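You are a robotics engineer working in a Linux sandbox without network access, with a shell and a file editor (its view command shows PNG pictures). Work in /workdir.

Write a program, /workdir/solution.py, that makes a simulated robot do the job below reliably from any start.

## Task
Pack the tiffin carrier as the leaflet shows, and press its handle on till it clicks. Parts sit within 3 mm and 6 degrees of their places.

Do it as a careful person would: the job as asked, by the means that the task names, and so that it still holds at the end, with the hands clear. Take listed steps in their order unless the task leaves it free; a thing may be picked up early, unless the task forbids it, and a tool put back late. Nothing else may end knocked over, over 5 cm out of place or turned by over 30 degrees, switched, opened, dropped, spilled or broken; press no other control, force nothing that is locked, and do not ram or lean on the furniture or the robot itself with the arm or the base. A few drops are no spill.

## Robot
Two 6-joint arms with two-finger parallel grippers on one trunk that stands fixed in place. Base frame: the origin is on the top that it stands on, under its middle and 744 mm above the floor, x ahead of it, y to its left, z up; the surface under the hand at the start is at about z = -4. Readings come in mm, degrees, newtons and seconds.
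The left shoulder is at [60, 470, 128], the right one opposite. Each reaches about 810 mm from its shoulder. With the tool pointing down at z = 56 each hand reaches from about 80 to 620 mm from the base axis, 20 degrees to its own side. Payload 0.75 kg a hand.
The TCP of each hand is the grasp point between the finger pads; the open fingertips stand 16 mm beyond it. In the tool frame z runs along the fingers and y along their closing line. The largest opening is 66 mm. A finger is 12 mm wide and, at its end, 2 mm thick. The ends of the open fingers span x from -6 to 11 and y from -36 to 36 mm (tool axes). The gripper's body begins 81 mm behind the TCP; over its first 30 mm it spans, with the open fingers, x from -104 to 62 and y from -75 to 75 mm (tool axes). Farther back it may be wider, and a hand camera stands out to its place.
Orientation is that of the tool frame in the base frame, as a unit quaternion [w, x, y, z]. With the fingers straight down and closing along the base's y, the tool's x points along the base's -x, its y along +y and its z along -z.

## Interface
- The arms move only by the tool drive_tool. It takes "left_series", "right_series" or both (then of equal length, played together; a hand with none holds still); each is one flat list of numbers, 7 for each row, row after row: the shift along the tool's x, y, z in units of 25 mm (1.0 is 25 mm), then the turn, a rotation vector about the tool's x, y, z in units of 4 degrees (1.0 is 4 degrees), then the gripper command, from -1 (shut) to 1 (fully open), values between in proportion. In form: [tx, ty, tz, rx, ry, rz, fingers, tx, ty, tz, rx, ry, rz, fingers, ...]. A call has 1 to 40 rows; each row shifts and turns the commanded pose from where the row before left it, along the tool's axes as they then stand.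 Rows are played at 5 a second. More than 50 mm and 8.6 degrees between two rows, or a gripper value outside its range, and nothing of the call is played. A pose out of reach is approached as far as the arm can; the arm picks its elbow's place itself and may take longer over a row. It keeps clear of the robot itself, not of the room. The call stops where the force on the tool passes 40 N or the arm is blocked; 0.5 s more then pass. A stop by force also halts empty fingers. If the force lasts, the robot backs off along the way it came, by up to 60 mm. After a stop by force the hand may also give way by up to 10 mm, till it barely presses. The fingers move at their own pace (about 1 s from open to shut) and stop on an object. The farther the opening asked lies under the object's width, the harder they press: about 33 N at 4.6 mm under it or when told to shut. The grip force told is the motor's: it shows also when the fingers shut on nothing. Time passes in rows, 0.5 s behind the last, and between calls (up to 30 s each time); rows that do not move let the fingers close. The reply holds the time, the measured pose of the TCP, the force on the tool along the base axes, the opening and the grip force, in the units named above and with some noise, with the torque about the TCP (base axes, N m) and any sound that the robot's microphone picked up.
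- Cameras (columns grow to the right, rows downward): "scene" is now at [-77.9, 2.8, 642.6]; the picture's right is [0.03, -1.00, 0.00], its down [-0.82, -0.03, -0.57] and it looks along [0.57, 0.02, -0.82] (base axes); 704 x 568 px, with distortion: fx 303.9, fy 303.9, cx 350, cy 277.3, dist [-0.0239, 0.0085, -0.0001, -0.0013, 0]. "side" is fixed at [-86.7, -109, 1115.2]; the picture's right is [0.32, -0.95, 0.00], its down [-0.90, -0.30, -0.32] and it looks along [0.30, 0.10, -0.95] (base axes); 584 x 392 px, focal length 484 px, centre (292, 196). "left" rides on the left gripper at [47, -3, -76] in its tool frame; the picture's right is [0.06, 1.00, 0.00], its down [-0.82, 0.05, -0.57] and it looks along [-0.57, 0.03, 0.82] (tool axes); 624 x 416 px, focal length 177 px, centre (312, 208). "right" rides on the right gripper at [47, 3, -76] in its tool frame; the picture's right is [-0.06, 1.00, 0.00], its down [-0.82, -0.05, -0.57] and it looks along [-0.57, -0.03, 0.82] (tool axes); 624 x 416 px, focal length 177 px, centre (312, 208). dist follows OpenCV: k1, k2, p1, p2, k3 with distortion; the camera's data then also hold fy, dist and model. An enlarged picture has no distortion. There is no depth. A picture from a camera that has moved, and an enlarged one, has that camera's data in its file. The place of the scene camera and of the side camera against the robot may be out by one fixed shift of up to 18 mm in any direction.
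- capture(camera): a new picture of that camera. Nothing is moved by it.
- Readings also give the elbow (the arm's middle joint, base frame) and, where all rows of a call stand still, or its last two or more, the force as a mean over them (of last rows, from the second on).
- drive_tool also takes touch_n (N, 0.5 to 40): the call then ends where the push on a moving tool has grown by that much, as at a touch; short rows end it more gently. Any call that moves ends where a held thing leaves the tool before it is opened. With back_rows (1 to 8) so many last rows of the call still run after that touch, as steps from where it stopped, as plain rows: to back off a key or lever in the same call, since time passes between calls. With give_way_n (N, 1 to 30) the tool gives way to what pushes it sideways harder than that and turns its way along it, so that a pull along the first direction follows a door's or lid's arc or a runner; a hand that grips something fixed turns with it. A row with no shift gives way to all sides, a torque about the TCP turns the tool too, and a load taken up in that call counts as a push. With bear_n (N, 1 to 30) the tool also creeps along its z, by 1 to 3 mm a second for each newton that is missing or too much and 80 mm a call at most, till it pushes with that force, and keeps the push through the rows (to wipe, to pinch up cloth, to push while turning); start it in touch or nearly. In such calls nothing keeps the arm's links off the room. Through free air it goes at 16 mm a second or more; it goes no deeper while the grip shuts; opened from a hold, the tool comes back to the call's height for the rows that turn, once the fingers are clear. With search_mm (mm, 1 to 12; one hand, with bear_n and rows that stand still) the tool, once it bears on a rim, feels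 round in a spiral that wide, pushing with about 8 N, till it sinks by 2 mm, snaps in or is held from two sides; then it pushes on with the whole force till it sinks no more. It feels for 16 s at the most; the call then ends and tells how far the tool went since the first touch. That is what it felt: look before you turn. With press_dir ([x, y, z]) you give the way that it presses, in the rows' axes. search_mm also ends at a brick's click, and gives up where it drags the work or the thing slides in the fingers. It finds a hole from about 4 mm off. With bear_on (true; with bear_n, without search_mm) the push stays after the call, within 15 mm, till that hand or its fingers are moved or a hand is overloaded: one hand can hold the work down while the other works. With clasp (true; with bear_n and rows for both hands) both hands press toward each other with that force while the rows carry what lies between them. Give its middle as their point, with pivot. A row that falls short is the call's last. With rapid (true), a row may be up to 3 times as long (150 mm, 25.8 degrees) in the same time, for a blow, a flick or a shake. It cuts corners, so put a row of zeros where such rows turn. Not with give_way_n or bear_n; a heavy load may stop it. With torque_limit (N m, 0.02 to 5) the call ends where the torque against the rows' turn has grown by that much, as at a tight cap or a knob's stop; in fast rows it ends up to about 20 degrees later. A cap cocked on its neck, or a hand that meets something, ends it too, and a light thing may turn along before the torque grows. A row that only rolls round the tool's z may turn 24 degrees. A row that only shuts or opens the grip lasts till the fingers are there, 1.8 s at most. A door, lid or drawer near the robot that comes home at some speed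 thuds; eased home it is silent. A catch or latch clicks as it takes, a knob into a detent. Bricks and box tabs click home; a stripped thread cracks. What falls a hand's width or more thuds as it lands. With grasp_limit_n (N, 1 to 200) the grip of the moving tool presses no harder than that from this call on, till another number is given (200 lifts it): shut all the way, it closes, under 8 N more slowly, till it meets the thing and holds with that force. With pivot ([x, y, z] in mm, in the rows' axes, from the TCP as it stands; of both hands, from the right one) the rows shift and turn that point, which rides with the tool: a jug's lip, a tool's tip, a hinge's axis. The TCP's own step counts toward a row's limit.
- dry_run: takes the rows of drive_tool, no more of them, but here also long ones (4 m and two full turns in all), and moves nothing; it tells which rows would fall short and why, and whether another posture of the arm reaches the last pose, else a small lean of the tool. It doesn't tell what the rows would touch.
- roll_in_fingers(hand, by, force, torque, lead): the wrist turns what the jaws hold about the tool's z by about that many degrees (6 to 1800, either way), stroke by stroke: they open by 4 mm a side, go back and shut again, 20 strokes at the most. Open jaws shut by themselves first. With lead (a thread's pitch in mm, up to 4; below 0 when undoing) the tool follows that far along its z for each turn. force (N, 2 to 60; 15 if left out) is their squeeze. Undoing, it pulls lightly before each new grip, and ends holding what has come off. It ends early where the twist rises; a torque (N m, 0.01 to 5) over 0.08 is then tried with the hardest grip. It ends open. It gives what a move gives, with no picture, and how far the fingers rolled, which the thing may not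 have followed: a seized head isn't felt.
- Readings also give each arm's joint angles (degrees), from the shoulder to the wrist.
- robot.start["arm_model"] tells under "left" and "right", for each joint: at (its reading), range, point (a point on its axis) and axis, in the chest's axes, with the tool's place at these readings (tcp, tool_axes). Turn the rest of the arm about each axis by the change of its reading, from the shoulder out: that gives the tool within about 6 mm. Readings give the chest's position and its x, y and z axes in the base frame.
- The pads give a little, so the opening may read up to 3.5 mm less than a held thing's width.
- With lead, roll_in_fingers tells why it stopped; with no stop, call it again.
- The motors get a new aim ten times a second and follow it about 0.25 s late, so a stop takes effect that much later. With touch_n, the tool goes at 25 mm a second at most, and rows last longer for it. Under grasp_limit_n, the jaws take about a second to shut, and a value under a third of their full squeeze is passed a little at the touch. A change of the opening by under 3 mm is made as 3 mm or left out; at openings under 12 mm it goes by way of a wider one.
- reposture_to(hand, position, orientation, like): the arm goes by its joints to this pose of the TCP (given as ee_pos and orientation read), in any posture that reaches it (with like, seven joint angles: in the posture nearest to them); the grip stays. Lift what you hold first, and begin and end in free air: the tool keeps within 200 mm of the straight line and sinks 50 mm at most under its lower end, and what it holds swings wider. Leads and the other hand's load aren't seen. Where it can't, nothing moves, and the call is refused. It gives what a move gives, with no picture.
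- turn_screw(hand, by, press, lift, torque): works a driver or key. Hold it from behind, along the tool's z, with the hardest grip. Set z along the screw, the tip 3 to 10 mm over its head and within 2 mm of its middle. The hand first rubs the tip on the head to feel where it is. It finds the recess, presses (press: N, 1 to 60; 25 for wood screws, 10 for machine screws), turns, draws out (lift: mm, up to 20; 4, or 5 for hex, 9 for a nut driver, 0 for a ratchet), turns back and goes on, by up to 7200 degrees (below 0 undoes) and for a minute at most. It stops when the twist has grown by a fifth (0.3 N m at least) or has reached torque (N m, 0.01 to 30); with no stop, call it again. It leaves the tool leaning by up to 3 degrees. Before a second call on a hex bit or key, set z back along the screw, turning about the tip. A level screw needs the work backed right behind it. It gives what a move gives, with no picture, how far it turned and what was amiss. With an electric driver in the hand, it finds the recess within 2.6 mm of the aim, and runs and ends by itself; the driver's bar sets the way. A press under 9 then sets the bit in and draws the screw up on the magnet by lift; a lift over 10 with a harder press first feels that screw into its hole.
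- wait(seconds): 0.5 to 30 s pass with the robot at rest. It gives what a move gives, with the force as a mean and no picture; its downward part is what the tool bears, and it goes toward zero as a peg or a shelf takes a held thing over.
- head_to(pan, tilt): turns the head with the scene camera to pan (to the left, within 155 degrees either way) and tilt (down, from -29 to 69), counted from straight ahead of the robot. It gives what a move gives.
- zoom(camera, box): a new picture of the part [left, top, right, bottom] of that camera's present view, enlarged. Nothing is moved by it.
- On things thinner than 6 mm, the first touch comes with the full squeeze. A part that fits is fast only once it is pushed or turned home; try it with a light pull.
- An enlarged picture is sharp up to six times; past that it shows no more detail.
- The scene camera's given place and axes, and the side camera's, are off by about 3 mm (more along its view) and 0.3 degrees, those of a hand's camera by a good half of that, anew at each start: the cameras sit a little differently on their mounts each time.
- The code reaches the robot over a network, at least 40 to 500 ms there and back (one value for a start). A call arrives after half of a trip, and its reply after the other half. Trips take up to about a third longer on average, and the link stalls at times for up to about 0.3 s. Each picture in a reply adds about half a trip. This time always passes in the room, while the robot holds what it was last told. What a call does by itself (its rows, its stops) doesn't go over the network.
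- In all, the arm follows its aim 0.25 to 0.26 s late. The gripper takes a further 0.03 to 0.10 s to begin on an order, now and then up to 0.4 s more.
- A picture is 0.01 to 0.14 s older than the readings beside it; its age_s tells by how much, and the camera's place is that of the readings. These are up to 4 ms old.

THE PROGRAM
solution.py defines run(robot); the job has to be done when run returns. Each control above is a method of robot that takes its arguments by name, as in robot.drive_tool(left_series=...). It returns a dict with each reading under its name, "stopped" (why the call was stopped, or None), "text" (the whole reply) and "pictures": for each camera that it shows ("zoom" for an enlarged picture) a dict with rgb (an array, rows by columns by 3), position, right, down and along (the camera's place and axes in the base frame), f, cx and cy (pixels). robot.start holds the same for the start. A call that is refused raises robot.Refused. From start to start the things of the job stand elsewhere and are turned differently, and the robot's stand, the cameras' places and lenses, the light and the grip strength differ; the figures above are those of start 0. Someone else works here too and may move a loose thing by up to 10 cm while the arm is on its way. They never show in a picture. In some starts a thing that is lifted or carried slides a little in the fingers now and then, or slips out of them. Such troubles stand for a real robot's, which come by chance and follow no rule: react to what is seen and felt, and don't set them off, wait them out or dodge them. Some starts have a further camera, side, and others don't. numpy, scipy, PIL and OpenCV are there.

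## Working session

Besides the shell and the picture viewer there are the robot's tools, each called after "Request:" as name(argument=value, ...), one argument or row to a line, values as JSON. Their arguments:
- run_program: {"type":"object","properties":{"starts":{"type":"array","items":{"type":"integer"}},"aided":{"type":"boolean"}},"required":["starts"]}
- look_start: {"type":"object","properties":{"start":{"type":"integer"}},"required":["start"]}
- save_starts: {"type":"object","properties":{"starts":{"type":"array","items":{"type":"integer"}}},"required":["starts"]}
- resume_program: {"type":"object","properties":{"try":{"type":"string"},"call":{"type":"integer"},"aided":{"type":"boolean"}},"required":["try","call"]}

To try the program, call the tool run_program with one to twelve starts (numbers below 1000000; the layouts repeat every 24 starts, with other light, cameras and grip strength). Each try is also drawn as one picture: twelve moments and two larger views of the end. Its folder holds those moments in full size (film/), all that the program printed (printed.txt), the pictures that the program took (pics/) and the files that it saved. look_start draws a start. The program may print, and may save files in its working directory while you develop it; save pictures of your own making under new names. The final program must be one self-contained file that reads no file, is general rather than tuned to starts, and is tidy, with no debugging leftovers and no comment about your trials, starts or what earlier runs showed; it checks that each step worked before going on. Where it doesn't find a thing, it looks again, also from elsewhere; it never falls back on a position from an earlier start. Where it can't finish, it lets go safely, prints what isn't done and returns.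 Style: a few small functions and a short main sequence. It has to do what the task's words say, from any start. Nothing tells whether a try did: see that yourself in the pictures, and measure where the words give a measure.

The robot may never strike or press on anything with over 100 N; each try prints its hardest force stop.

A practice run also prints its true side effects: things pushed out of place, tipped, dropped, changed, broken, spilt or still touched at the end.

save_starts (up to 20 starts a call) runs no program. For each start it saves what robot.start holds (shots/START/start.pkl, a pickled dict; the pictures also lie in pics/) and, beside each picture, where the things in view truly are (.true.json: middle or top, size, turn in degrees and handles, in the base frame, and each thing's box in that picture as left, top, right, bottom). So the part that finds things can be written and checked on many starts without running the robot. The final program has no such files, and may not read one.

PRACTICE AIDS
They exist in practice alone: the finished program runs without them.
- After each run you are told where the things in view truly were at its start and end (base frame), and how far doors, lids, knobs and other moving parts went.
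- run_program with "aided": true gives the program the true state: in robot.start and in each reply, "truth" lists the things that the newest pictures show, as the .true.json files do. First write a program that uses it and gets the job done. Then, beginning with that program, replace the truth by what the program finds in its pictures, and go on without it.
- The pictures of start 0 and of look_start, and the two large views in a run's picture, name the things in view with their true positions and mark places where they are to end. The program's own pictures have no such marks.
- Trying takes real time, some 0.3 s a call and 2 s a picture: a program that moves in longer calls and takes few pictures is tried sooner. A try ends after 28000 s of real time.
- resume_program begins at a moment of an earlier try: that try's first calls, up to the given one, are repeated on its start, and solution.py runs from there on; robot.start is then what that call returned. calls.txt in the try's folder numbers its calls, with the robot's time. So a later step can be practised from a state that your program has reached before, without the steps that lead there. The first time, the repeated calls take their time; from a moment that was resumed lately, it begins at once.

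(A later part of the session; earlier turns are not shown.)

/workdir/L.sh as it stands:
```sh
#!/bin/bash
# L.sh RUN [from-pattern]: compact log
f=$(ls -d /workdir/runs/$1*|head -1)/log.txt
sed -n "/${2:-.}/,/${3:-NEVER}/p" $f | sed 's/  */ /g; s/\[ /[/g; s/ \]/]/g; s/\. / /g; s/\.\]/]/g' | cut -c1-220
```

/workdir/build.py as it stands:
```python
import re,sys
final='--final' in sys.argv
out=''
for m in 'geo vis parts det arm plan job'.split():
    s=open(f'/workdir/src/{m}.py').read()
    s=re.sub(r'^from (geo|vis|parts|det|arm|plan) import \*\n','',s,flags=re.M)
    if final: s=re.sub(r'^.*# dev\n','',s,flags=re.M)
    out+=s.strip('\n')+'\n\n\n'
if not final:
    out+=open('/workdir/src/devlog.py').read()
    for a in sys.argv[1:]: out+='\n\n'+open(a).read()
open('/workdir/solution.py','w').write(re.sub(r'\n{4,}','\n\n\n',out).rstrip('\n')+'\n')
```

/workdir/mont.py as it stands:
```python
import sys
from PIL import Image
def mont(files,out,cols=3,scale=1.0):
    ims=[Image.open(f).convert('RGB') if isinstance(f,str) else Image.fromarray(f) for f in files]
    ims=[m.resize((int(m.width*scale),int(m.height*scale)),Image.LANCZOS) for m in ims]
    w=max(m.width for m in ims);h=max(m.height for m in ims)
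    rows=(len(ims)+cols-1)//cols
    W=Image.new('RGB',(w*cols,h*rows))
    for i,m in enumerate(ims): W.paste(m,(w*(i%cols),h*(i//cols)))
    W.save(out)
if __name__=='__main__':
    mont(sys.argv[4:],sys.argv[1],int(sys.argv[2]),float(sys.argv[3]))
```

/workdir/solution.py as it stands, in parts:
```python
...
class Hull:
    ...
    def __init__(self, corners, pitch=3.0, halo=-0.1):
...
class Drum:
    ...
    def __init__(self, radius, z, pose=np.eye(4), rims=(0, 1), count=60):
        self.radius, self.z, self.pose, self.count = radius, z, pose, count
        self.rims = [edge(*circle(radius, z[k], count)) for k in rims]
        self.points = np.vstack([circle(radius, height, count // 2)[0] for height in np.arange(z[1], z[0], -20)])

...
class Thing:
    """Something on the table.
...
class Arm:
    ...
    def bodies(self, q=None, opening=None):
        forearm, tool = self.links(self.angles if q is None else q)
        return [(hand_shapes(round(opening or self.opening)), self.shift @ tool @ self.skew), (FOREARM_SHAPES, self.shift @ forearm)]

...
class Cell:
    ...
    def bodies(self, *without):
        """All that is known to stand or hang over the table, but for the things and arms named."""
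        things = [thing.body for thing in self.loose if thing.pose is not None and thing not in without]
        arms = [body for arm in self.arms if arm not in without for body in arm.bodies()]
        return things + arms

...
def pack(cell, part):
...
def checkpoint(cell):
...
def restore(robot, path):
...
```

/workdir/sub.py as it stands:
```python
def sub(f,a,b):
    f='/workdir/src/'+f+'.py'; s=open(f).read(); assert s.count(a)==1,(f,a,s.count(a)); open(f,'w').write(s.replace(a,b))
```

```bash
cd /workdir && ./L.sh 013 "===== sauce" | cut -c1-220 | head -120; ls runs/013_start1 | head -20; grep -n CHECKPOINT runs/013_start1/log.txt
```

```text
===== sauce cup left 0.6 lean 0.0 [0.97 0.26 38] up True
travel left [438.6 392.66 104.82] risk 0.11 [-0.24 -16.06 92.79 -0.61 103.57 -0.56] [-12.48 7.79 103.21 0.42 68.8 -27.86]
#77 sight sauce cup sup 0.81 [(107, 0.89)] [-4.34 1.66 -3.03] [-0.73 -0.75 -0] [7.69 0.31 -8.68] [1.2 -1.96 0.46] | true [431 391 20] -52.0 0 err [10.9 -1.4 -3.1] 52.0
 mend left [0.04 0.15 -0.13 -0.85 -1.87 0.56] [1.22 4.35 -8.19] [-0.38 -0.7 0.25]
 move left [-0.36 -0.73 1.82] [-0.25 -0.32 0.14] [-0.03 -0.4 0.19 -0.19 -0.16 -0.08] [1.4, -1.1, 3.8]
#78 sight sauce cup sup 0.8 [(108, 0.87)] [0.55 0.06 -0.19] [-0.08 -0.04 0] [8.31 0.6 -8.85] [1.06 -2.05 0.37] | true [431 391 20] -52.0 0 err [6.8 1.5 -6] 52.0
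 mend left [0.03 0.24 -0.25 -0.69 -1.92 0.5] [0.92 4.15 -8.38] [-0.38 -0.61 0.22]
 move left [1.26 -0.23 -0.21] [-0.08 0.23 -0.26] [0.07 0.34 -0.47 -0.15 0.34 0.41] [3.2, -1.9, 4.8]
 move left [-0.86 1.14 -2.46] [0.33 0.52 -0.04] [0.03 0.4 -0.05 0.26 0.23 -0.07] [10.3, -2.3, -0.8]
 move left [-0.83 -0.41 -3.01] [-0.21 0.33 0.2] [0.06 0.34 0.16 -0.33 -0.23 0.03] [9.5, -2.5, -2.4]
 hold 41.2 10.7 271.8
 move left [-0.7 -0.37 -1.42] [0.12 0.14 0.08] [-0.12 0.07 0.18 0.09 -0.1 -0.22] [-0.6, 0.3, -7.5]
 hold 41.2 11.0 274.8
travel left [233.78 435.76 128.63] risk 0.04 [-11.87 8.5 99.45 -0.83 72.87 -27.12] [-10.84 -32.76 137.39 -1.57 75.64 -45.89]
 hold 41.2 10.6 278.1
 wide 0.59 0.62 [6.57 4.14 -3.12]
#79 track sauce cup sup 0.62 [(65, 0.72)] | true [227 433 117] -32.0 1 err [11.2 4.3 -9.5] 51.6
#80 base pink pot sup 0.67 [(111, 0.7)] [1.1 0.97 1.65] [0.22 0.27 -0.42] | true [226 434 32] 65.0 0 err [8.5 2.1 -5.2] -0.4
 inhand [1.05 0.55 39.48] [7.14 3.77 -3.61] [6.98 -11.28 0.34]
 misfit [5.54 -4.98 35.75] [-8.38 -11.43 0.2]
 move left [-0.51 0.73 1.95] [-0.04 -0.76 0.52] [0.3 -0.89 0.17 -0.06 -0.08 -0.2] [-6.9, -0.7, -4.2]
 move left [-0.53 -0.1 -0.48] [-0.17 0.15 -0.08] [0.11 0.05 0.1 -0.13 0.03 0.23] [-7.0, 1.5, -4.8]
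 hold 41.2 10.8 281.4
#81 track sauce cup sup 0.72 [(57, 0.85)] | true [223 432 112] -33.0 14 err [11.1 3.9 -9.6] 52.5
#82 base pink pot sup 0.63 [(157, 0.66)] [0.15 0.62 0.2] [0.16 -0.24 0.11] | true [226 434 32] 65.0 0 err [8.8 2.8 -5] -0.3
 inhand [1.58 1.04 38.8] [-0.09 -0.13 0.65] [0.74 -0.36 -0]
 misfit [-1.12 0.31 29.98] [0.21 -0.37 -0.19]
 move left [-0.51 -0.42 0.49] [0.21 -0.05 -0.27] [-0.35 -0.15 -0.01 0.19 0.1 -0.17] [-7.2, -1.6, -4.9]
 move left [-0.19 0.25 0.28] [-0.02 0.13 0.22] [0.12 0.01 -0.04 -0.04 0.15 -0.11] [-6.6, -0.8, -2.8]
 hold 41.2 10.8 283.7
#83 track sauce cup sup 0.71 [(55, 0.84)] | true [224 433 112] -33.0 15 err [11 4.2 -9.3] 52.9
#84 base pink pot sup 0.63 [(152, 0.66)] [0.19 0.02 -0.22] [0.14 -0.13 0.02] | true [226 434 32] 65.0 0 err [9 2.9 -5.2] -0.3
 inhand [1.21 1.24 38.81] [0.38 0.2 -0.01] [0.37 0.06 -0]
 misfit [0.42 0.23 30.49] [0.38 -0.06 0.2]
 move left [1.95 0.41 0.29] [0.04 0.22 0.37] [0.16 0.48 -0.45 -0 0.15 -0.25] [1.4, 1.1, 4.6]
 move left [-0.65 -0.99 -1.93] [-0.32 0.31 -0.4] [-0.05 0.44 0.15 -0.28 -0.2 0.55] [8.4, 0.8, -0.5]
 move left [-1.47 0.27 -0.84] [0.14 0.47 -0.13] [-0.07 0.19 0.09 0.16 0.18 -0.05] [1.0, -0.1, -6.9]
 hold 41.2 10.6 288.8
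#85 track sauce cup sup 0.71 [(54, 0.84)] | true [222 433 54] -33.0 15 err [11 4.5 -10.3] 52.6
#86 base pink pot sup 0.5 [(96, 0.55)] [-0.23 -0.55 -0.63] [-0.16 0.04 -0.16] | true [226 434 32] 65.0 0 err [8.8 2.3 -5.9] -0.4
 inhand [1.33 0.87 39.53] [-0.46 0.24 -0.72] [-0.09 0.31 0]
 misfit [0.26 2.33 -27.92] [0.75 0.13 0.03]
 move left [0.53 -0 0.6] [0.06 -0.28 0.2] [-0.02 -0.22 -0 0.02 -0.1 -0.23] [6.3, -0.1, -1.2]
 hold 41.2 10.9 290.1
#87 track sauce cup sup 0.71 [(52, 0.84)] | true [224 432 56] -33.0 14 err [11.5 4.1 -10.7] 52.8
#88 base pink pot sup 0.52 [(95, 0.58)] [0.11 -0.03 0.12] [-0 0.07 0.1] | true [226 434 32] 65.0 0 err [8.9 2.2 -5.7] -0.3
 inhand [1.31 1.15 39.47] [-0.02 -0.09 0.07] [0.23 0.19 0]
 misfit [0.25 -0.59 -26.46] [-0.02 -0.33 0.1]
 move left [3.24 -0.12 5.28] [-0.03 -1.51 0.06] [-0 -1.39 -0.26 -0 0.13 -0.09] [-0.9, 3.5, 16.5]
 hold 40.1 10.5 293.7
 wide 0.0 0.29 [-3.1 -4.81 23.97]
#89 track sauce cup sup 0.29 [(48, 0.35)] | true [227 432 36] -32.0 14 err [9 -1.9 8] 51.7
#90 base pink pot sup 0.42 [(34, 0.54)] [1.13 -1.02 -0.32] [-0.34 -0.32 0] | true [227 432 32] 65.0 0 err [9.2 3 -6.1] -0.3
TROUBLE the sauce cup is not seen over the pink pot
 move left [-0.92 0.48 -6.23] [-0.05 1.19 -0.38] [0.12 1.16 0.53 0.02 -0.43 0.57] [0.3, -0.6, -7.9]
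travel left [439.81 393.86 121.28] risk 0.04 [-1.19 -22.68 131.98 -9.43 83.55 -33.71] [-8.52 16.41 88.31 -6.71 88.53 -22.77]
 move left [1.05 -1.24 0.33] [-0.14 -0.06 -0.1] [-0.1 0.13 -0.29 -0.12 0.08 0.06] [2.9, -0.3, 4.4]
 move left [-0.73 0.49 -5.84] [0.06 0.6 -0.27] [0.03 0.6 0.32 0.05 -0.29 0.33] [-1.2, 0.2, -5.8]
travel left [330 470 300] risk 0.18 [-7.77 20.49 86.58 -6.28 86.44 -21.48] [-0.62 -14.84 90.38 -0.4 105.06 -0.94]
#91 inspect sauce cup sup 0.65 [(138, 0.71)] 0.61331755 | true [425 390 20] -53.0 0 err [8.1 1.9 -6.6] 53.0
#92 inspect pink pot sup 0.56 [(363, 0.57)] 0.6266392 | true [226 432 32] 65.0 0 err [6.7 0.7 -6.7] -0.1
===== sauce cup left 0.58 lean 0.0 [0.97 0.26 38] up True
travel left [433.27 391.91 104.38] risk 0.12 [-0.38 -15.43 90.67 -0.97 105 -1.13] [-12.27 7.84 102.57 -0.41 69.52 -27.34]
#93 sight sauce cup sup 0.82 [(84, 0.92)] [8.54 1.54 -0.25] [-0.48 6.17 0.05] [16.83 1.99 -8.98] [0.59 4.14 0.55] | true [425 390 20] -53.0 0 err [9.7 2.2 -6.9] 53.0
 mend left [-0.04 0.5 -0.4 -0.73 -1.79 0.52] [9.36 6.32 -7.58] [-0.78 5.32 0.18]
 move left [-1.07 -0.45 -4.69] [0.41 0.74 0.05] [-0.24 0.75 -0.03 0.29 0.13 -0.43] [10.9, -1.1, -1.0]
 move left [-0.85 -0.83 -0.28] [0.03 0.11 0.14] [-0.17 -0.01 0.07 0.04 0.07 -0.33] [9.3, -3.5, -2.1]
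#94 sight sauce cup sup 0.77 [(120, 0.83)] [-7.89 -1.38 -0.28] [0.54 -5.93 -0.01] [8.67 0.5 -8.78] [1.16 -1.74 0.33] | true [425 390 20] -53.0 0 err [10.8 2.3 -6.9] 53.0
TROUBLE the sauce cup is not where it was
travel left [330 470 300] risk 0.1 [-14.37 6.68 113.02 2.68 55 -31.13] [-0.88 -20.24 95.49 -0.7 99.42 -1.21]
#95 inspect sauce cup sup 0.67 [(138, 0.72)] 0.6057649 | true [425 390 20] -53.0 0 err [8 1.8 -6.5] 53.0
#96 inspect pink pot sup 0.56 [(363, 0.56)] 0.6205113 | true [226 432 32] 65.0 0 err [6.5 0.5 -6.5] -0.1
===== sauce cup left 0.58 lean 0.0 [0.97 0.26 38] up True
travel left [433.11 391.84 104.49] risk 0.07 [0.2 -20.65 95.9 -1.29 99.17 -0.41] [-14.25 3.26 108.94 2.45 62.32 -30.46]
#97 sight sauce cup sup 0.79 [(116, 0.85)] [-8.51 -1.62 -0.44] [0.49 -6.06 -0.04] [8.13 0.08 -8.78] [1.14 -1.86 0.38] | true [425 390 20] -53.0 0 err [6.6 1.7 -6.3] 53.0
 mend left [-0.02 0.46 -0.39 -0.64 -1.83 0.5] [0.64 4.35 -8.3] [-0.25 -0.64 0.15]
 move left [0.07 -1.09 -0.99] [-0.29 0.04 0.25] [-0 0.12 0.04 -0.33 -0.19 -0.1] [-10.9, 1.5, -1.9]
#98 sight sauce cup sup 0.78 [(108, 0.85)] [0.12 0.31 0.07] [0.1 -0.18 0] [8.36 0.85 -9.52] [1.17 -2.11 0.38] | true [425 390 20] -53.0 0 err [7.7 1.5 -6.6] 53.0
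 mend left [-0.02 0.46 -0.43 -0.56 -1.88 0.48] [0.31 4.51 -8.36] [-0.12 -0.71 0.14]
 move left [0.67 1.65 1.01] [0.09 0.23 -0.17] [0.24 0.08 -0.35 0.05 0.52 0.38] [3.5, 0.3, 4.5]
 move left [-1.04 0.12 -1.28] [0.1 0.12 -0.05] [-0.05 0.04 0.23 0.08 -0.13 -0.04] [8.3, -2.1, -0.1]
 hold 41.4 10.1 342.0
 move left [-1.53 -0.79 -4.55] [-0.04 0.29 -0.11] [-0.11 0.2 0.65 -0.11 -0.58 0.03] [-1.3, -0.3, -6.8]
 hold 41.2 9.9 345.1
travel left [232.66 433.52 130.75] risk 0.04 [-12.52 7.79 100.75 -0.39 72.48 -27.6] [-13.45 -33.59 137.47 0.04 75.44 131.29]
 hold 41.2 10.1 353.7
 wide 0.56 0.57 [-0.03 -0.02 -0.04]
#99 track sauce cup sup 0.56 [(92, 0.62)] | true [225 429 119] 147.0 1 err [9 4.8 -6.1] 53.2
#100 base pink pot sup 0.56 [(102, 0.61)] [2.33 2 -1] [0.71 0.22 0.48] | true [226 432 32] 65.0 0 err [8.8 2.8 -7.5] 0.4
 inhand [0.05 0.85 37.92] [-0.13 0.49 -1.22] [-0.73 -0.1 -0]
 misfit [-1.47 0.39 42.89] [-1.44 1.23 -0.22]
 move left [-0.04 0.68 1.94] [-0.1 -0.71 -0.22] [0.12 -0.74 0.07 0.08 -0.05 0.31] [-0.1, 1.1, 5.0]
 move left [0.34 -0.18 -0.46] [0.18 -0.12 -0.21] [-0.26 0.06 0.06 0.22 -0.19 -0.12] [-1.4, -0.4, 2.4]
 hold 41.2 10.4 356.7
#101 track sauce cup sup 0.6 [(92, 0.66)] | true [226 430 105] 147.0 1 err [9.5 4.5 -5.4] 53.2
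#102 base pink pot sup 0.66 [(98, 0.72)] [0.04 0.97 2.28] [-0.04 -0.06 -0.7] | true [226 432 32] 65.0 0 err [8.8 3.8 -5.2] -0.3
 inhand [0.1 0.94 37.94] [0.03 0.03 -0.02] [-0.12 -0.02 0]
 misfit [-0.72 -0.85 27.24] [-0.03 -0.12 0.49]
 move left [-1.86 0.3 -2.65] [0.09 0.74 0.5] [0.06 0.34 0.31 -0.11 0.09 -0.41] [0.4, -1.0, -7.8]
 move left [0.45 0.02 0.12] [-0.08 0.2 -0.23] [0.19 0.22 -0.16 -0.14 0.11 0.46] [-0.2, 0.8, -5.2]
 hold 41.2 10.6 359.1
#103 track sauce cup sup 0.59 [(90, 0.66)] | true [226 431 108] 146.0 1 err [9.5 4.4 -5.1] 53.5
#104 base pink pot sup 0.67 [(102, 0.73)] [-0.01 0.16 0.33] [0.02 -0.08 -0.17] | true [226 432 32] 65.0 0 err [8.8 3.9 -4.9] -0.4
 inhand [0.06 0.79 37.49] [-0.04 -0.12 0.46] [0.06 0.09 -0]
 misfit [-0.13 -0.42 30.26] [0.31 0.2 -0.07]
 move left [2.53 -0.38 3.1] [-0.14 -0.76 -0.07] [0.03 -0.43 -0.38 0.06 0.03 0.07] [0.2, -0.3, 4.5]
 move left [-0.38 -0 -0.17] [0.04 -0.22 -0.06] [-0.14 -0.22 0.19 0.11 -0.17 -0.14] [0.0, -0.2, 5.0]
 hold 41.2 10.3 363.1
#105 track sauce cup sup 0.61 [(61, 0.72)] | true [225 432 51] 146.0 1 err [9 3.8 -6.2] 53.5
#106 base pink pot sup 0.56 [(107, 0.6)] [0.21 0.23 -0.4] [0.02 -0.33 -0.12] | true [226 432 32] 65.0 0 err [9.2 4.2 -5.3] -0.6
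 inhand [0.06 1.04 38.21] [-1.03 -0.23 -0.71] [-0.7 1.42 -0]
 misfit [-1.11 1.28 -27.48] [1.09 1.28 0.05]
 move left [0.12 0.17 -1.88] [-0.04 0.93 0.16] [0.39 0.97 -0.26 -0.34 0.15 0.41] [7.8, -0.4, 1.4]
 move left [-0.34 0.99 -1.47] [0.26 -0.04 -0.08] [-0.02 0.08 0.28 0.31 -0.33 -0.1] [8.8, -1.5, 1.4]
 move left [-0.97 -1.66 -1.51] [-0.15 -0.28 -0.12] [-0.53 -0.17 0.45 -0.05 -0.58 -0.41] [5.1, -2.2, 0.0]
 hold 41.2 10.2 366.5
#107 track sauce cup sup 0.55 [(40, 0.69)] | true [226 430 50] 146.0 2 err [8.6 4 -5.9] 53.3
#108 base pink pot sup 0.57 [(103, 0.62)] [-0.09 -0.45 -0.18] [-0.07 -0.11 0.07] | true [226 432 32] 65.0 0 err [9.2 3.7 -5.4] -0.5
 inhand [0.93 0.83 37.86] [-0.15 -0.73 0.33] [-1.24 1.55 -0.01]
 misfit [-2.2 -0.06 -28] [0.67 1.79 -0.19]
calls.txt
film
film.png
log.txt
ov
ov_001.jpg
ov_002.jpg
ov_003.jpg
ov_004.jpg
ov_005.jpg
ov_006.jpg
ov_007.jpg
ov_008.jpg
ov_009.jpg
ov_010.jpg
ov_011.jpg
ov_012.jpg
ov_013.jpg
ov_014.jpg
ov_015.jpg
5:CHECKPOINT 6
101:CHECKPOINT 70
178:CHECKPOINT 120
249:CHECKPOINT 165
```

```bash
cd /workdir/runs/013_start1 && python3 /workdir/mont.py /workdir/pics/m.png 4 0.7 ov_077.jpg ov_078.jpg ov_079.jpg ov_080.jpg ov_081.jpg ov_085.jpg ov_086.jpg ov_089.jpg ov_093.jpg ov_099.jpg ov_105.jpg ov_106.jpg; cd /workdir; ./L.sh 013 "#108" | head -20
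```

```text
#108 base pink pot sup 0.57 [(103, 0.62)] [-0.09 -0.45 -0.18] [-0.07 -0.11 0.07] | true [226 432 32] 65.0 0 err [9.2 3.7 -5.4] -0.5
 inhand [0.93 0.83 37.86] [-0.15 -0.73 0.33] [-1.24 1.55 -0.01]
 misfit [-2.2 -0.06 -28] [0.67 1.79 -0.19]
 move left [0.07 1.33 -0.33] [-0.03 0.15 0.07] [0.52 0.07 0.02 -0.11 0.01 0.51] [7.7, -1.1, 0.6]
 move left [-0.09 -0.35 -0.43] [-0.01 0.05 0.07] [-0.09 0.1 0.02 -0.02 -0.07 -0.15] [7.3, -1.7, 0.7]
 hold 41.2 10.1 368.9
#109 track sauce cup sup 0.66 [(41, 0.83)] | true [226 431 51] 146.0 4 err [8.7 3.7 -6.7] 53.6
#110 base pink pot sup 0.56 [(102, 0.62)] [0.12 -0.16 0.43] [-0.08 -0.07 0.18] | true [226 432 32] 65.0 0 err [9.3 3.5 -5] -0.3
 inhand [1.11 0.6 38.13] [-0.76 -0.83 -0.29] [-1.01 1.52 -0]
 misfit [-1.35 0.51 -28.14] [1.07 1.55 -0.11]
 move left [0.44 -0.69 -1.05] [0.07 0.11 0.11] [-0.22 0.41 -0.03 0.08 -0.21 -0.39] [7.5, -1.7, 1.2]
 move left [0.25 0.04 -1.65] [0.07 0.1 0.11] [-0.01 0.39 0.11 0.08 -0.36 -0.2] [7.2, -2.8, 1.2]
 move left [0.44 0.04 1.69] [-0.12 -0.68 -0.41] [-0.03 -0.71 0.12 0.11 -0.12 0.31] [6.3, -3.4, -2.7]
 hold 41.2 10.5 372.4
#111 track sauce cup sup 0.64 [(58, 0.76)] | true [227 433 53] 146.0 7 err [8.1 2.3 -7.6] 53.2
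#112 base pink pot sup 0.58 [(105, 0.63)] [-0.03 0.31 0.06] [-0.05 0.05 -0.05] | true [226 432 32] 65.0 0 err [9.3 3.8 -4.9] -0.4
 inhand [1.41 1.05 39.8] [-1.49 -0.65 -1.73] [-1.69 2.39 -0.03]
 misfit [-1.12 0.07 -27.09] [0.73 2.31 -0.37]
 move left [2.58 0.47 3.13] [0.01 -1 0.05] [0.02 -0.7 -0.16 0.53 -0 -0.35] [1.6, 1.5, 10.9]
 hold 40.3 10.5 375.8
```

View /workdir/pics/m.png

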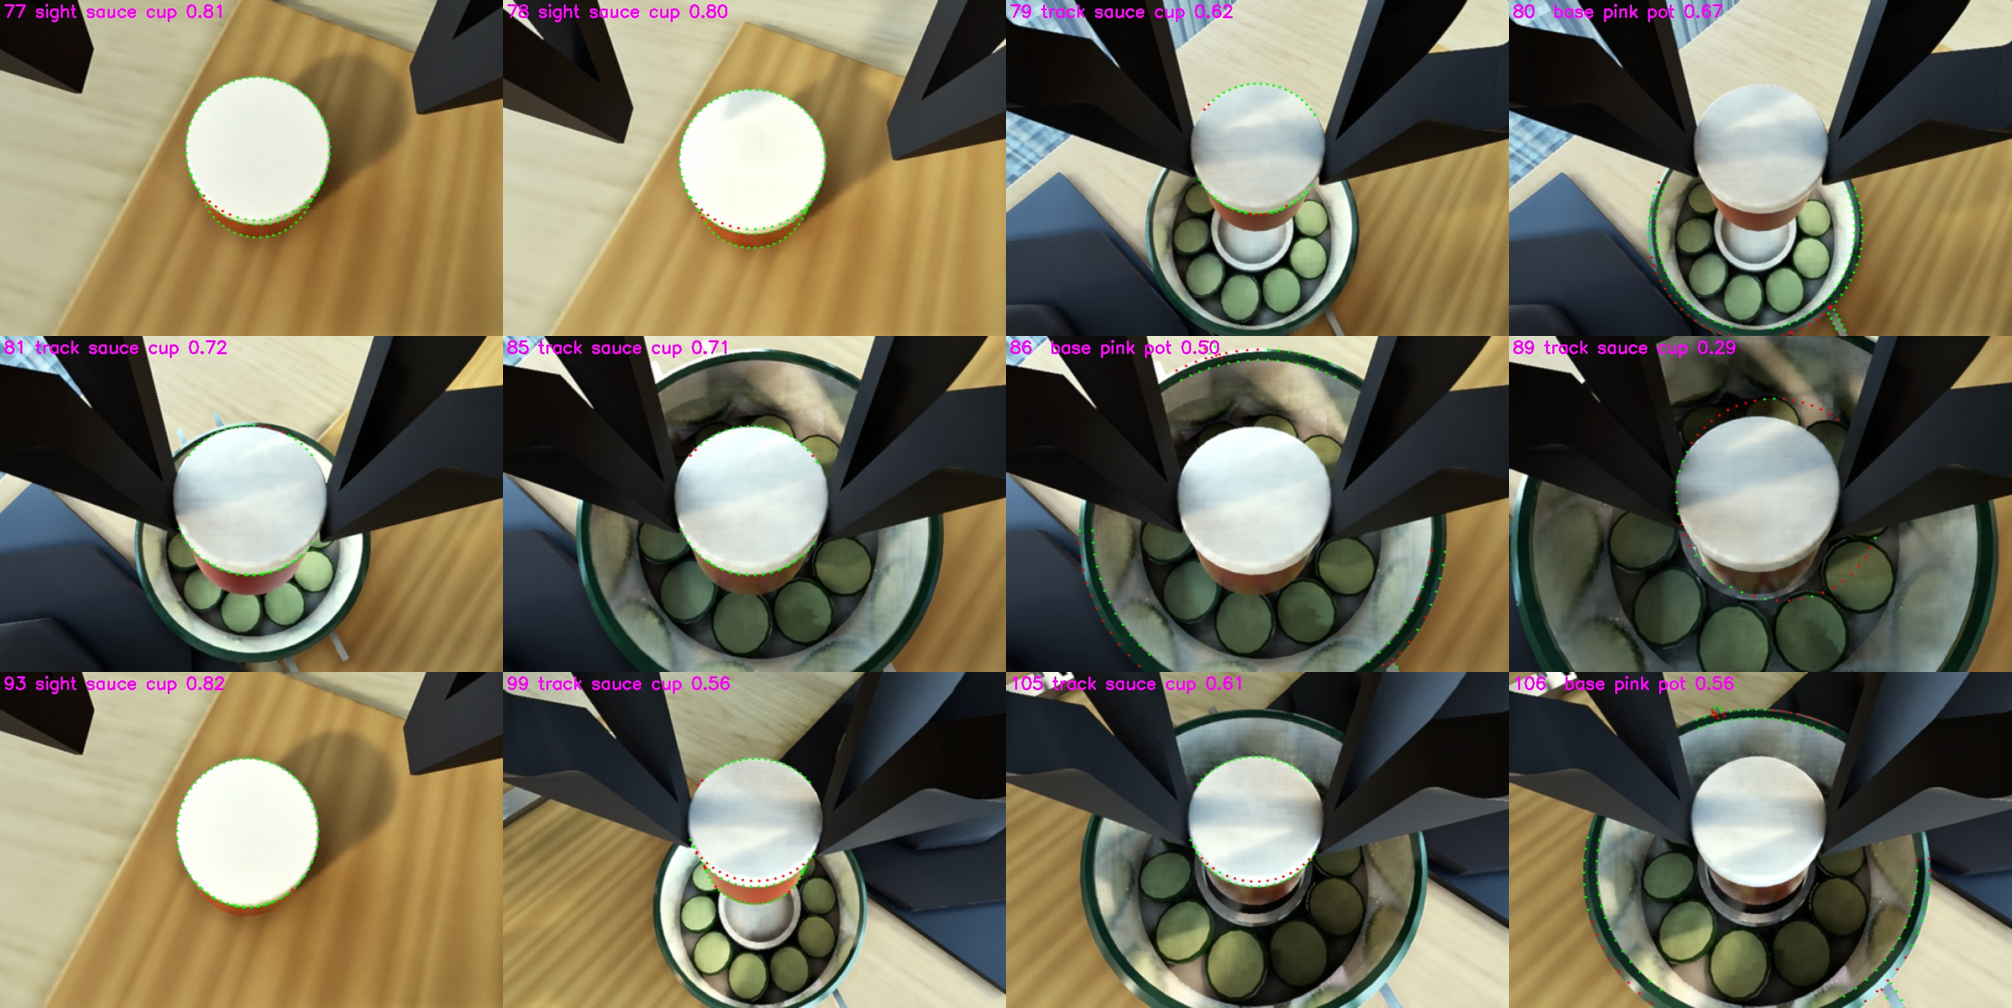

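```bash
cd /workdir; ./L.sh 013 "#112" | head -30; cd runs/013_start1;  python3 /workdir/mont.py /workdir/pics/m.png 2 1.2 ov_111.jpg ov_113.jpg ov_114.jpg ov_101.jpg; ls; ls pics | tail; sed -n 160,200p calls.txt | cut -c1-150
```

```text
#112 base pink pot sup 0.58 [(105, 0.63)] [-0.03 0.31 0.06] [-0.05 0.05 -0.05] | true [226 432 32] 65.0 0 err [9.3 3.8 -4.9] -0.4
 inhand [1.41 1.05 39.8] [-1.49 -0.65 -1.73] [-1.69 2.39 -0.03]
 misfit [-1.12 0.07 -27.09] [0.73 2.31 -0.37]
 move left [2.58 0.47 3.13] [0.01 -1 0.05] [0.02 -0.7 -0.16 0.53 -0 -0.35] [1.6, 1.5, 10.9]
 hold 40.3 10.5 375.8
 wide 0.0 0.33 [2.04 5.52 23.41]
#113 track sauce cup sup 0.33 [(47, 0.4)] | true [229 433 33] 149.0 2 err [11 9.9 9.1] 50.7
#114 base pink pot sup 0.43 [(36, 0.55)] [2.11 0.16 1.66] [0.11 -0.21 0] | true [230 434 32] 65.0 0 err [7.5 2 -3.3] -0.4
TROUBLE the sauce cup is not seen over the pink pot
 move left [-2.34 0.24 -5.57] [0.2 1.39 0.05] [0.17 0.84 0.52 -0.35 -0.02 0.2] [0.4, -1.3, -7.4]
travel left [434.54 392.87 121.29] risk 0.05 [-21.48 -35.6 139.27 8.22 72.96 121.35] [-9.99 12.52 93.21 -4.5 82.72 -24.43]
 move left [0.61 1.26 0.32] [-0.22 -0.19 0.19] [0.29 -0.11 0.09 -0.19 -0.19 0.22] [2.7, 0.1, 4.9]
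 move left [-0.73 0.05 -5.22] [0.27 0.98 -0.03] [-0.06 0.84 -0.08 0.11 0.26 -0.09] [-2.5, 0.6, -7.0]
travel left [330 470 300] risk 0.19 [-9.37 15.26 93.36 -4.09 80.12 -23.88] [-0.88 -14.66 90.22 -0.14 105.14 -1.05]
calls.txt
film
film.png
log.txt
ov
ov_001.jpg
ov_002.jpg
ov_003.jpg
ov_004.jpg
ov_005.jpg
ov_006.jpg
ov_007.jpg
ov_008.jpg
ov_009.jpg
ov_010.jpg
ov_011.jpg
ov_012.jpg
ov_013.jpg
ov_014.jpg
ov_015.jpg
ov_016.jpg
ov_017.jpg
ov_018.jpg
ov_019.jpg
ov_020.jpg
ov_021.jpg
ov_022.jpg
ov_023.jpg
ov_024.jpg
ov_025.jpg
ov_026.jpg
ov_027.jpg
ov_028.jpg
ov_029.jpg
ov_030.jpg
ov_031.jpg
ov_032.jpg
ov_033.jpg
ov_034.jpg
ov_035.jpg
ov_036.jpg
ov_037.jpg
ov_038.jpg
ov_039.jpg
ov_040.jpg
ov_041.jpg
ov_042.jpg
ov_043.jpg
ov_044.jpg
ov_045.jpg
ov_046.jpg
ov_047.jpg
ov_048.jpg
ov_049.jpg
ov_050.jpg
ov_051.jpg
ov_052.jpg
ov_053.jpg
ov_054.jpg
ov_055.jpg
ov_056.jpg
ov_057.jpg
ov_058.jpg
ov_059.jpg
ov_060.jpg
ov_061.jpg
ov_062.jpg
ov_063.jpg
ov_064.jpg
ov_065.jpg
ov_066.jpg
ov_067.jpg
ov_068.jpg
ov_069.jpg
ov_070.jpg
ov_071.jpg
ov_072.jpg
ov_073.jpg
ov_074.jpg
ov_075.jpg
ov_076.jpg
ov_077.jpg
ov_078.jpg
ov_079.jpg
ov_080.jpg
ov_081.jpg
ov_082.jpg
ov_083.jpg
ov_084.jpg
ov_085.jpg
ov_086.jpg
ov_087.jpg
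ov_088.jpg
ov_089.jpg
ov_090.jpg
ov_091.jpg
ov_092.jpg
ov_093.jpg
ov_094.jpg
ov_095.jpg
ov_096.jpg
ov_097.jpg
ov_098.jpg
ov_099.jpg
ov_100.jpg
ov_101.jpg
ov_102.jpg
ov_103.jpg
ov_104.jpg
ov_105.jpg
ov_106.jpg
ov_107.jpg
ov_108.jpg
ov_109.jpg
ov_110.jpg
ov_111.jpg
ov_112.jpg
ov_113.jpg
ov_114.jpg
pics
printed.txt
solution.py
state120.pkl
state165.pkl
state6.pkl
state70.pkl
268_zoom.json
268_zoom.png
272_zoom.json
272_zoom.png
275_zoom.json
275_zoom.png
280_zoom.json
280_zoom.png
282_zoom.json
282_zoom.png
160 241.9 s drive_tool
161 245.0 s drive_tool
162 245.1 s zoom
163 245.4 s zoom
164 250.4 s drive_tool
165 255.9 s drive_tool
166 256.0 s zoom
167 256.2 s zoom
168 256.6 s zoom
169 256.9 s zoom
170 262.4 s drive_tool
171 262.5 s zoom
172 264.6 s drive_tool
173 264.7 s zoom
174 266.9 s drive_tool
175 268.1 s drive_tool
176 269.3 s drive_tool
177 271.8 s drive_tool
178 274.8 s drive_tool
179 278.1 s drive_tool
180 278.3 s zoom
181 280.3 s drive_tool
182 281.4 s drive_tool
183 281.5 s zoom
184 282.7 s drive_tool
185 283.7 s drive_tool
186 283.9 s zoom
187 286.7 s drive_tool
188 287.7 s drive_tool
189 288.8 s drive_tool
190 288.9 s zoom
191 290.1 s drive_tool
192 290.2 s zoom
193 293.7 s drive_tool
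194 293.9 s zoom
195 297.9 s drive_tool
196 301.1 s drive_tool
197 305.4 s drive_tool
198 308.1 s drive_tool
199 311.1 s drive_tool
200 314.1 s drive_tool
```

View /workdir/pics/m.png

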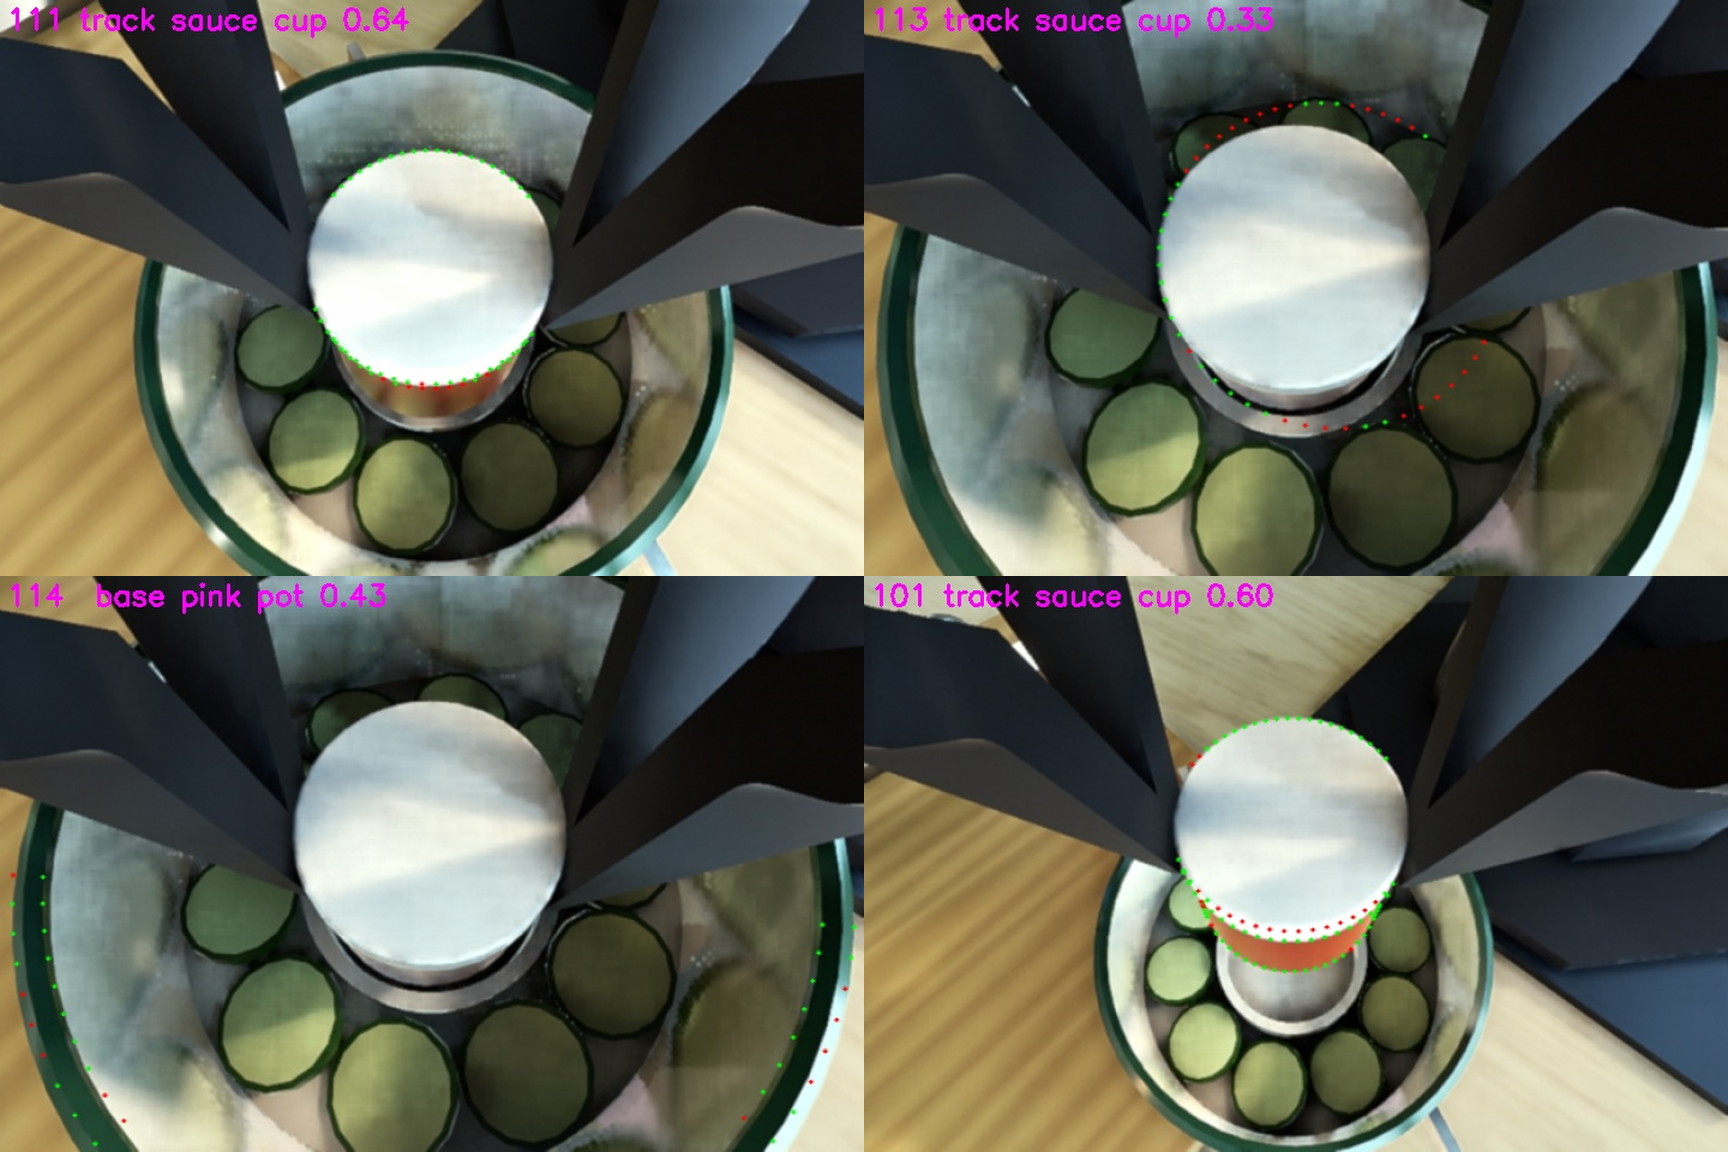

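```bash
cd /workdir
python3 - <<'E'
from sub import sub
sub('parts','paint=None, tilts=0.4):\n','paint=None, tilts=0.4, wobble=3):\n')
sub('parts','self.paint, self.pose = paint, None','self.paint, self.wobble, self.pose = paint, [wobble] * 3, None')
sub('parts','play=1.5, squeeze=200):\n        super().__init__(name, plain, details, attitudes, paint, tilts=5)','play=1.5, squeeze=200, tilts=5, wobble=3):\n        super().__init__(name, plain, details, attitudes, paint, tilts, wobble)')
sub('parts','seat=-54, stops=[30, -27], play=1, squeeze=12)','seat=-45.5, stops=[25, -24], play=1, squeeze=12, tilts=0.3, wobble=0.15)')
sub('job','(15, 15, 15, 3, 3, 3)','(15, 15, 15, *thing.wobble)')
sub('job','(5, 5, 5, 3, 3, 3)','(5, 5, 5, *part.wobble)')
sub('job','        others = self.bodies(part)\n','        others = self.bodies(part) if base is self.frame else self.bodies(part, base)\n')
E
cat > x2.py <<'E'
def run(robot):
    cell = restore(robot, RESUME)
    for part in cell.parts:
        if part in cell.loose:
            checkpoint(cell)
            pack(cell, part)
E
cat > R.sh <<'E'
#!/bin/bash
# R.sh RUNDIR N [extra]: build for resuming
echo "RESUME='/workdir/runs/$1/state$2.pkl'" > /workdir/x3.py
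cd /workdir; python3 build.py x3.py ${3:-x2.py}
E
chmod +x R.sh; ./R.sh 013_start1 165
```

```text
(no output)
```

Request:
resume_program(
  try="013_start1",
  call=165,
  aided=true,
)

```text
start 1: the program crashed; ended at 537 s after 201 calls; force stops 0; side effects: pinto handle is still touched; picture: runs/014_start1/film.png
truly, at the start (base frame, mm): tiffin frame middle [380.0, 15.0, 124.0], turned -91.0 degrees; yellow tiffin pot middle [272.0, -433.0, 32.0], turned 4.0 degrees; green tiffin pot middle [414.0, 226.0, 32.0], turned -95.0 degrees; blue tiffin pot middle [357.0, -154.0, 32.0], turned -74.0 degrees; pink tiffin pot middle [226.0, 434.0, 32.0], turned 65.0 degrees; chilli sauce cup middle [431.0, 391.0, 20.0], turned -52.0 degrees; tiffin lid middle [165.0, -149.0, 18.0], turned -111.0 degrees; carrying handle middle [258.0, 221.0, 32.0], turned -5.0 degrees; tiffin parts board middle [363.0, -261.0, -2.0], turned -72.0 degrees; tiffin parts board middle [336.0, 299.0, -2.0], turned -95.0 degrees; tiffin leaflet middle [604.0, 38.0, 126.0], turned -86.0 degrees
truly, at the end (base frame, mm): tiffin frame middle [385.0, 14.0, 125.0], turned -95.0 degrees; yellow tiffin pot middle [384.0, 16.0, 28.0], turned 84.0 degrees; green tiffin pot middle [385.0, 15.0, 78.0], turned -96.0 degrees; blue tiffin pot middle [386.0, 13.0, 128.0], turned -95.0 degrees; pink tiffin pot middle [385.0, 12.0, 178.0], turned -96.0 degrees; chilli sauce cup middle [384.0, 12.0, 179.0], turned 167.0 degrees; tiffin lid middle [385.0, 12.0, 218.0], turned 132.0 degrees; carrying handle middle [385.0, 12.0, 266.0], turned -96.0 degrees; tiffin leaflet middle [604.0, 38.0, 126.0], turned -86.0 degrees; tiffin parts board middle [363.0, -261.0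, -2.0], turned -72.0 degrees; tiffin parts board middle [336.0, 299.0, -2.0], turned -95.0 degrees
the handle is not between the fingers; trying again
Traceback (most recent call last):
  File "solution.py", line 1084, in run
    pack(cell, part)
    ~~~~^^^^^^^^^^^^
  File "solution.py", line 1004, in pack
    back_off(cell)
    ~~~~~~~~^^^^^^
  File "solution.py", line 966, in back_off
    cell.travel(arm, lifted(part) @ inv(arm.hold))
    ~~~~~~~~~~~^^^^^^^^^^^^^^^^^^^^^^^^^^^^^^^^^^^
  File "solution.py", line 793, in travel
    raise Trouble(f"the {arm.side} arm has no clear way")
<run_path>.Trouble: the left arm has no clear way
```

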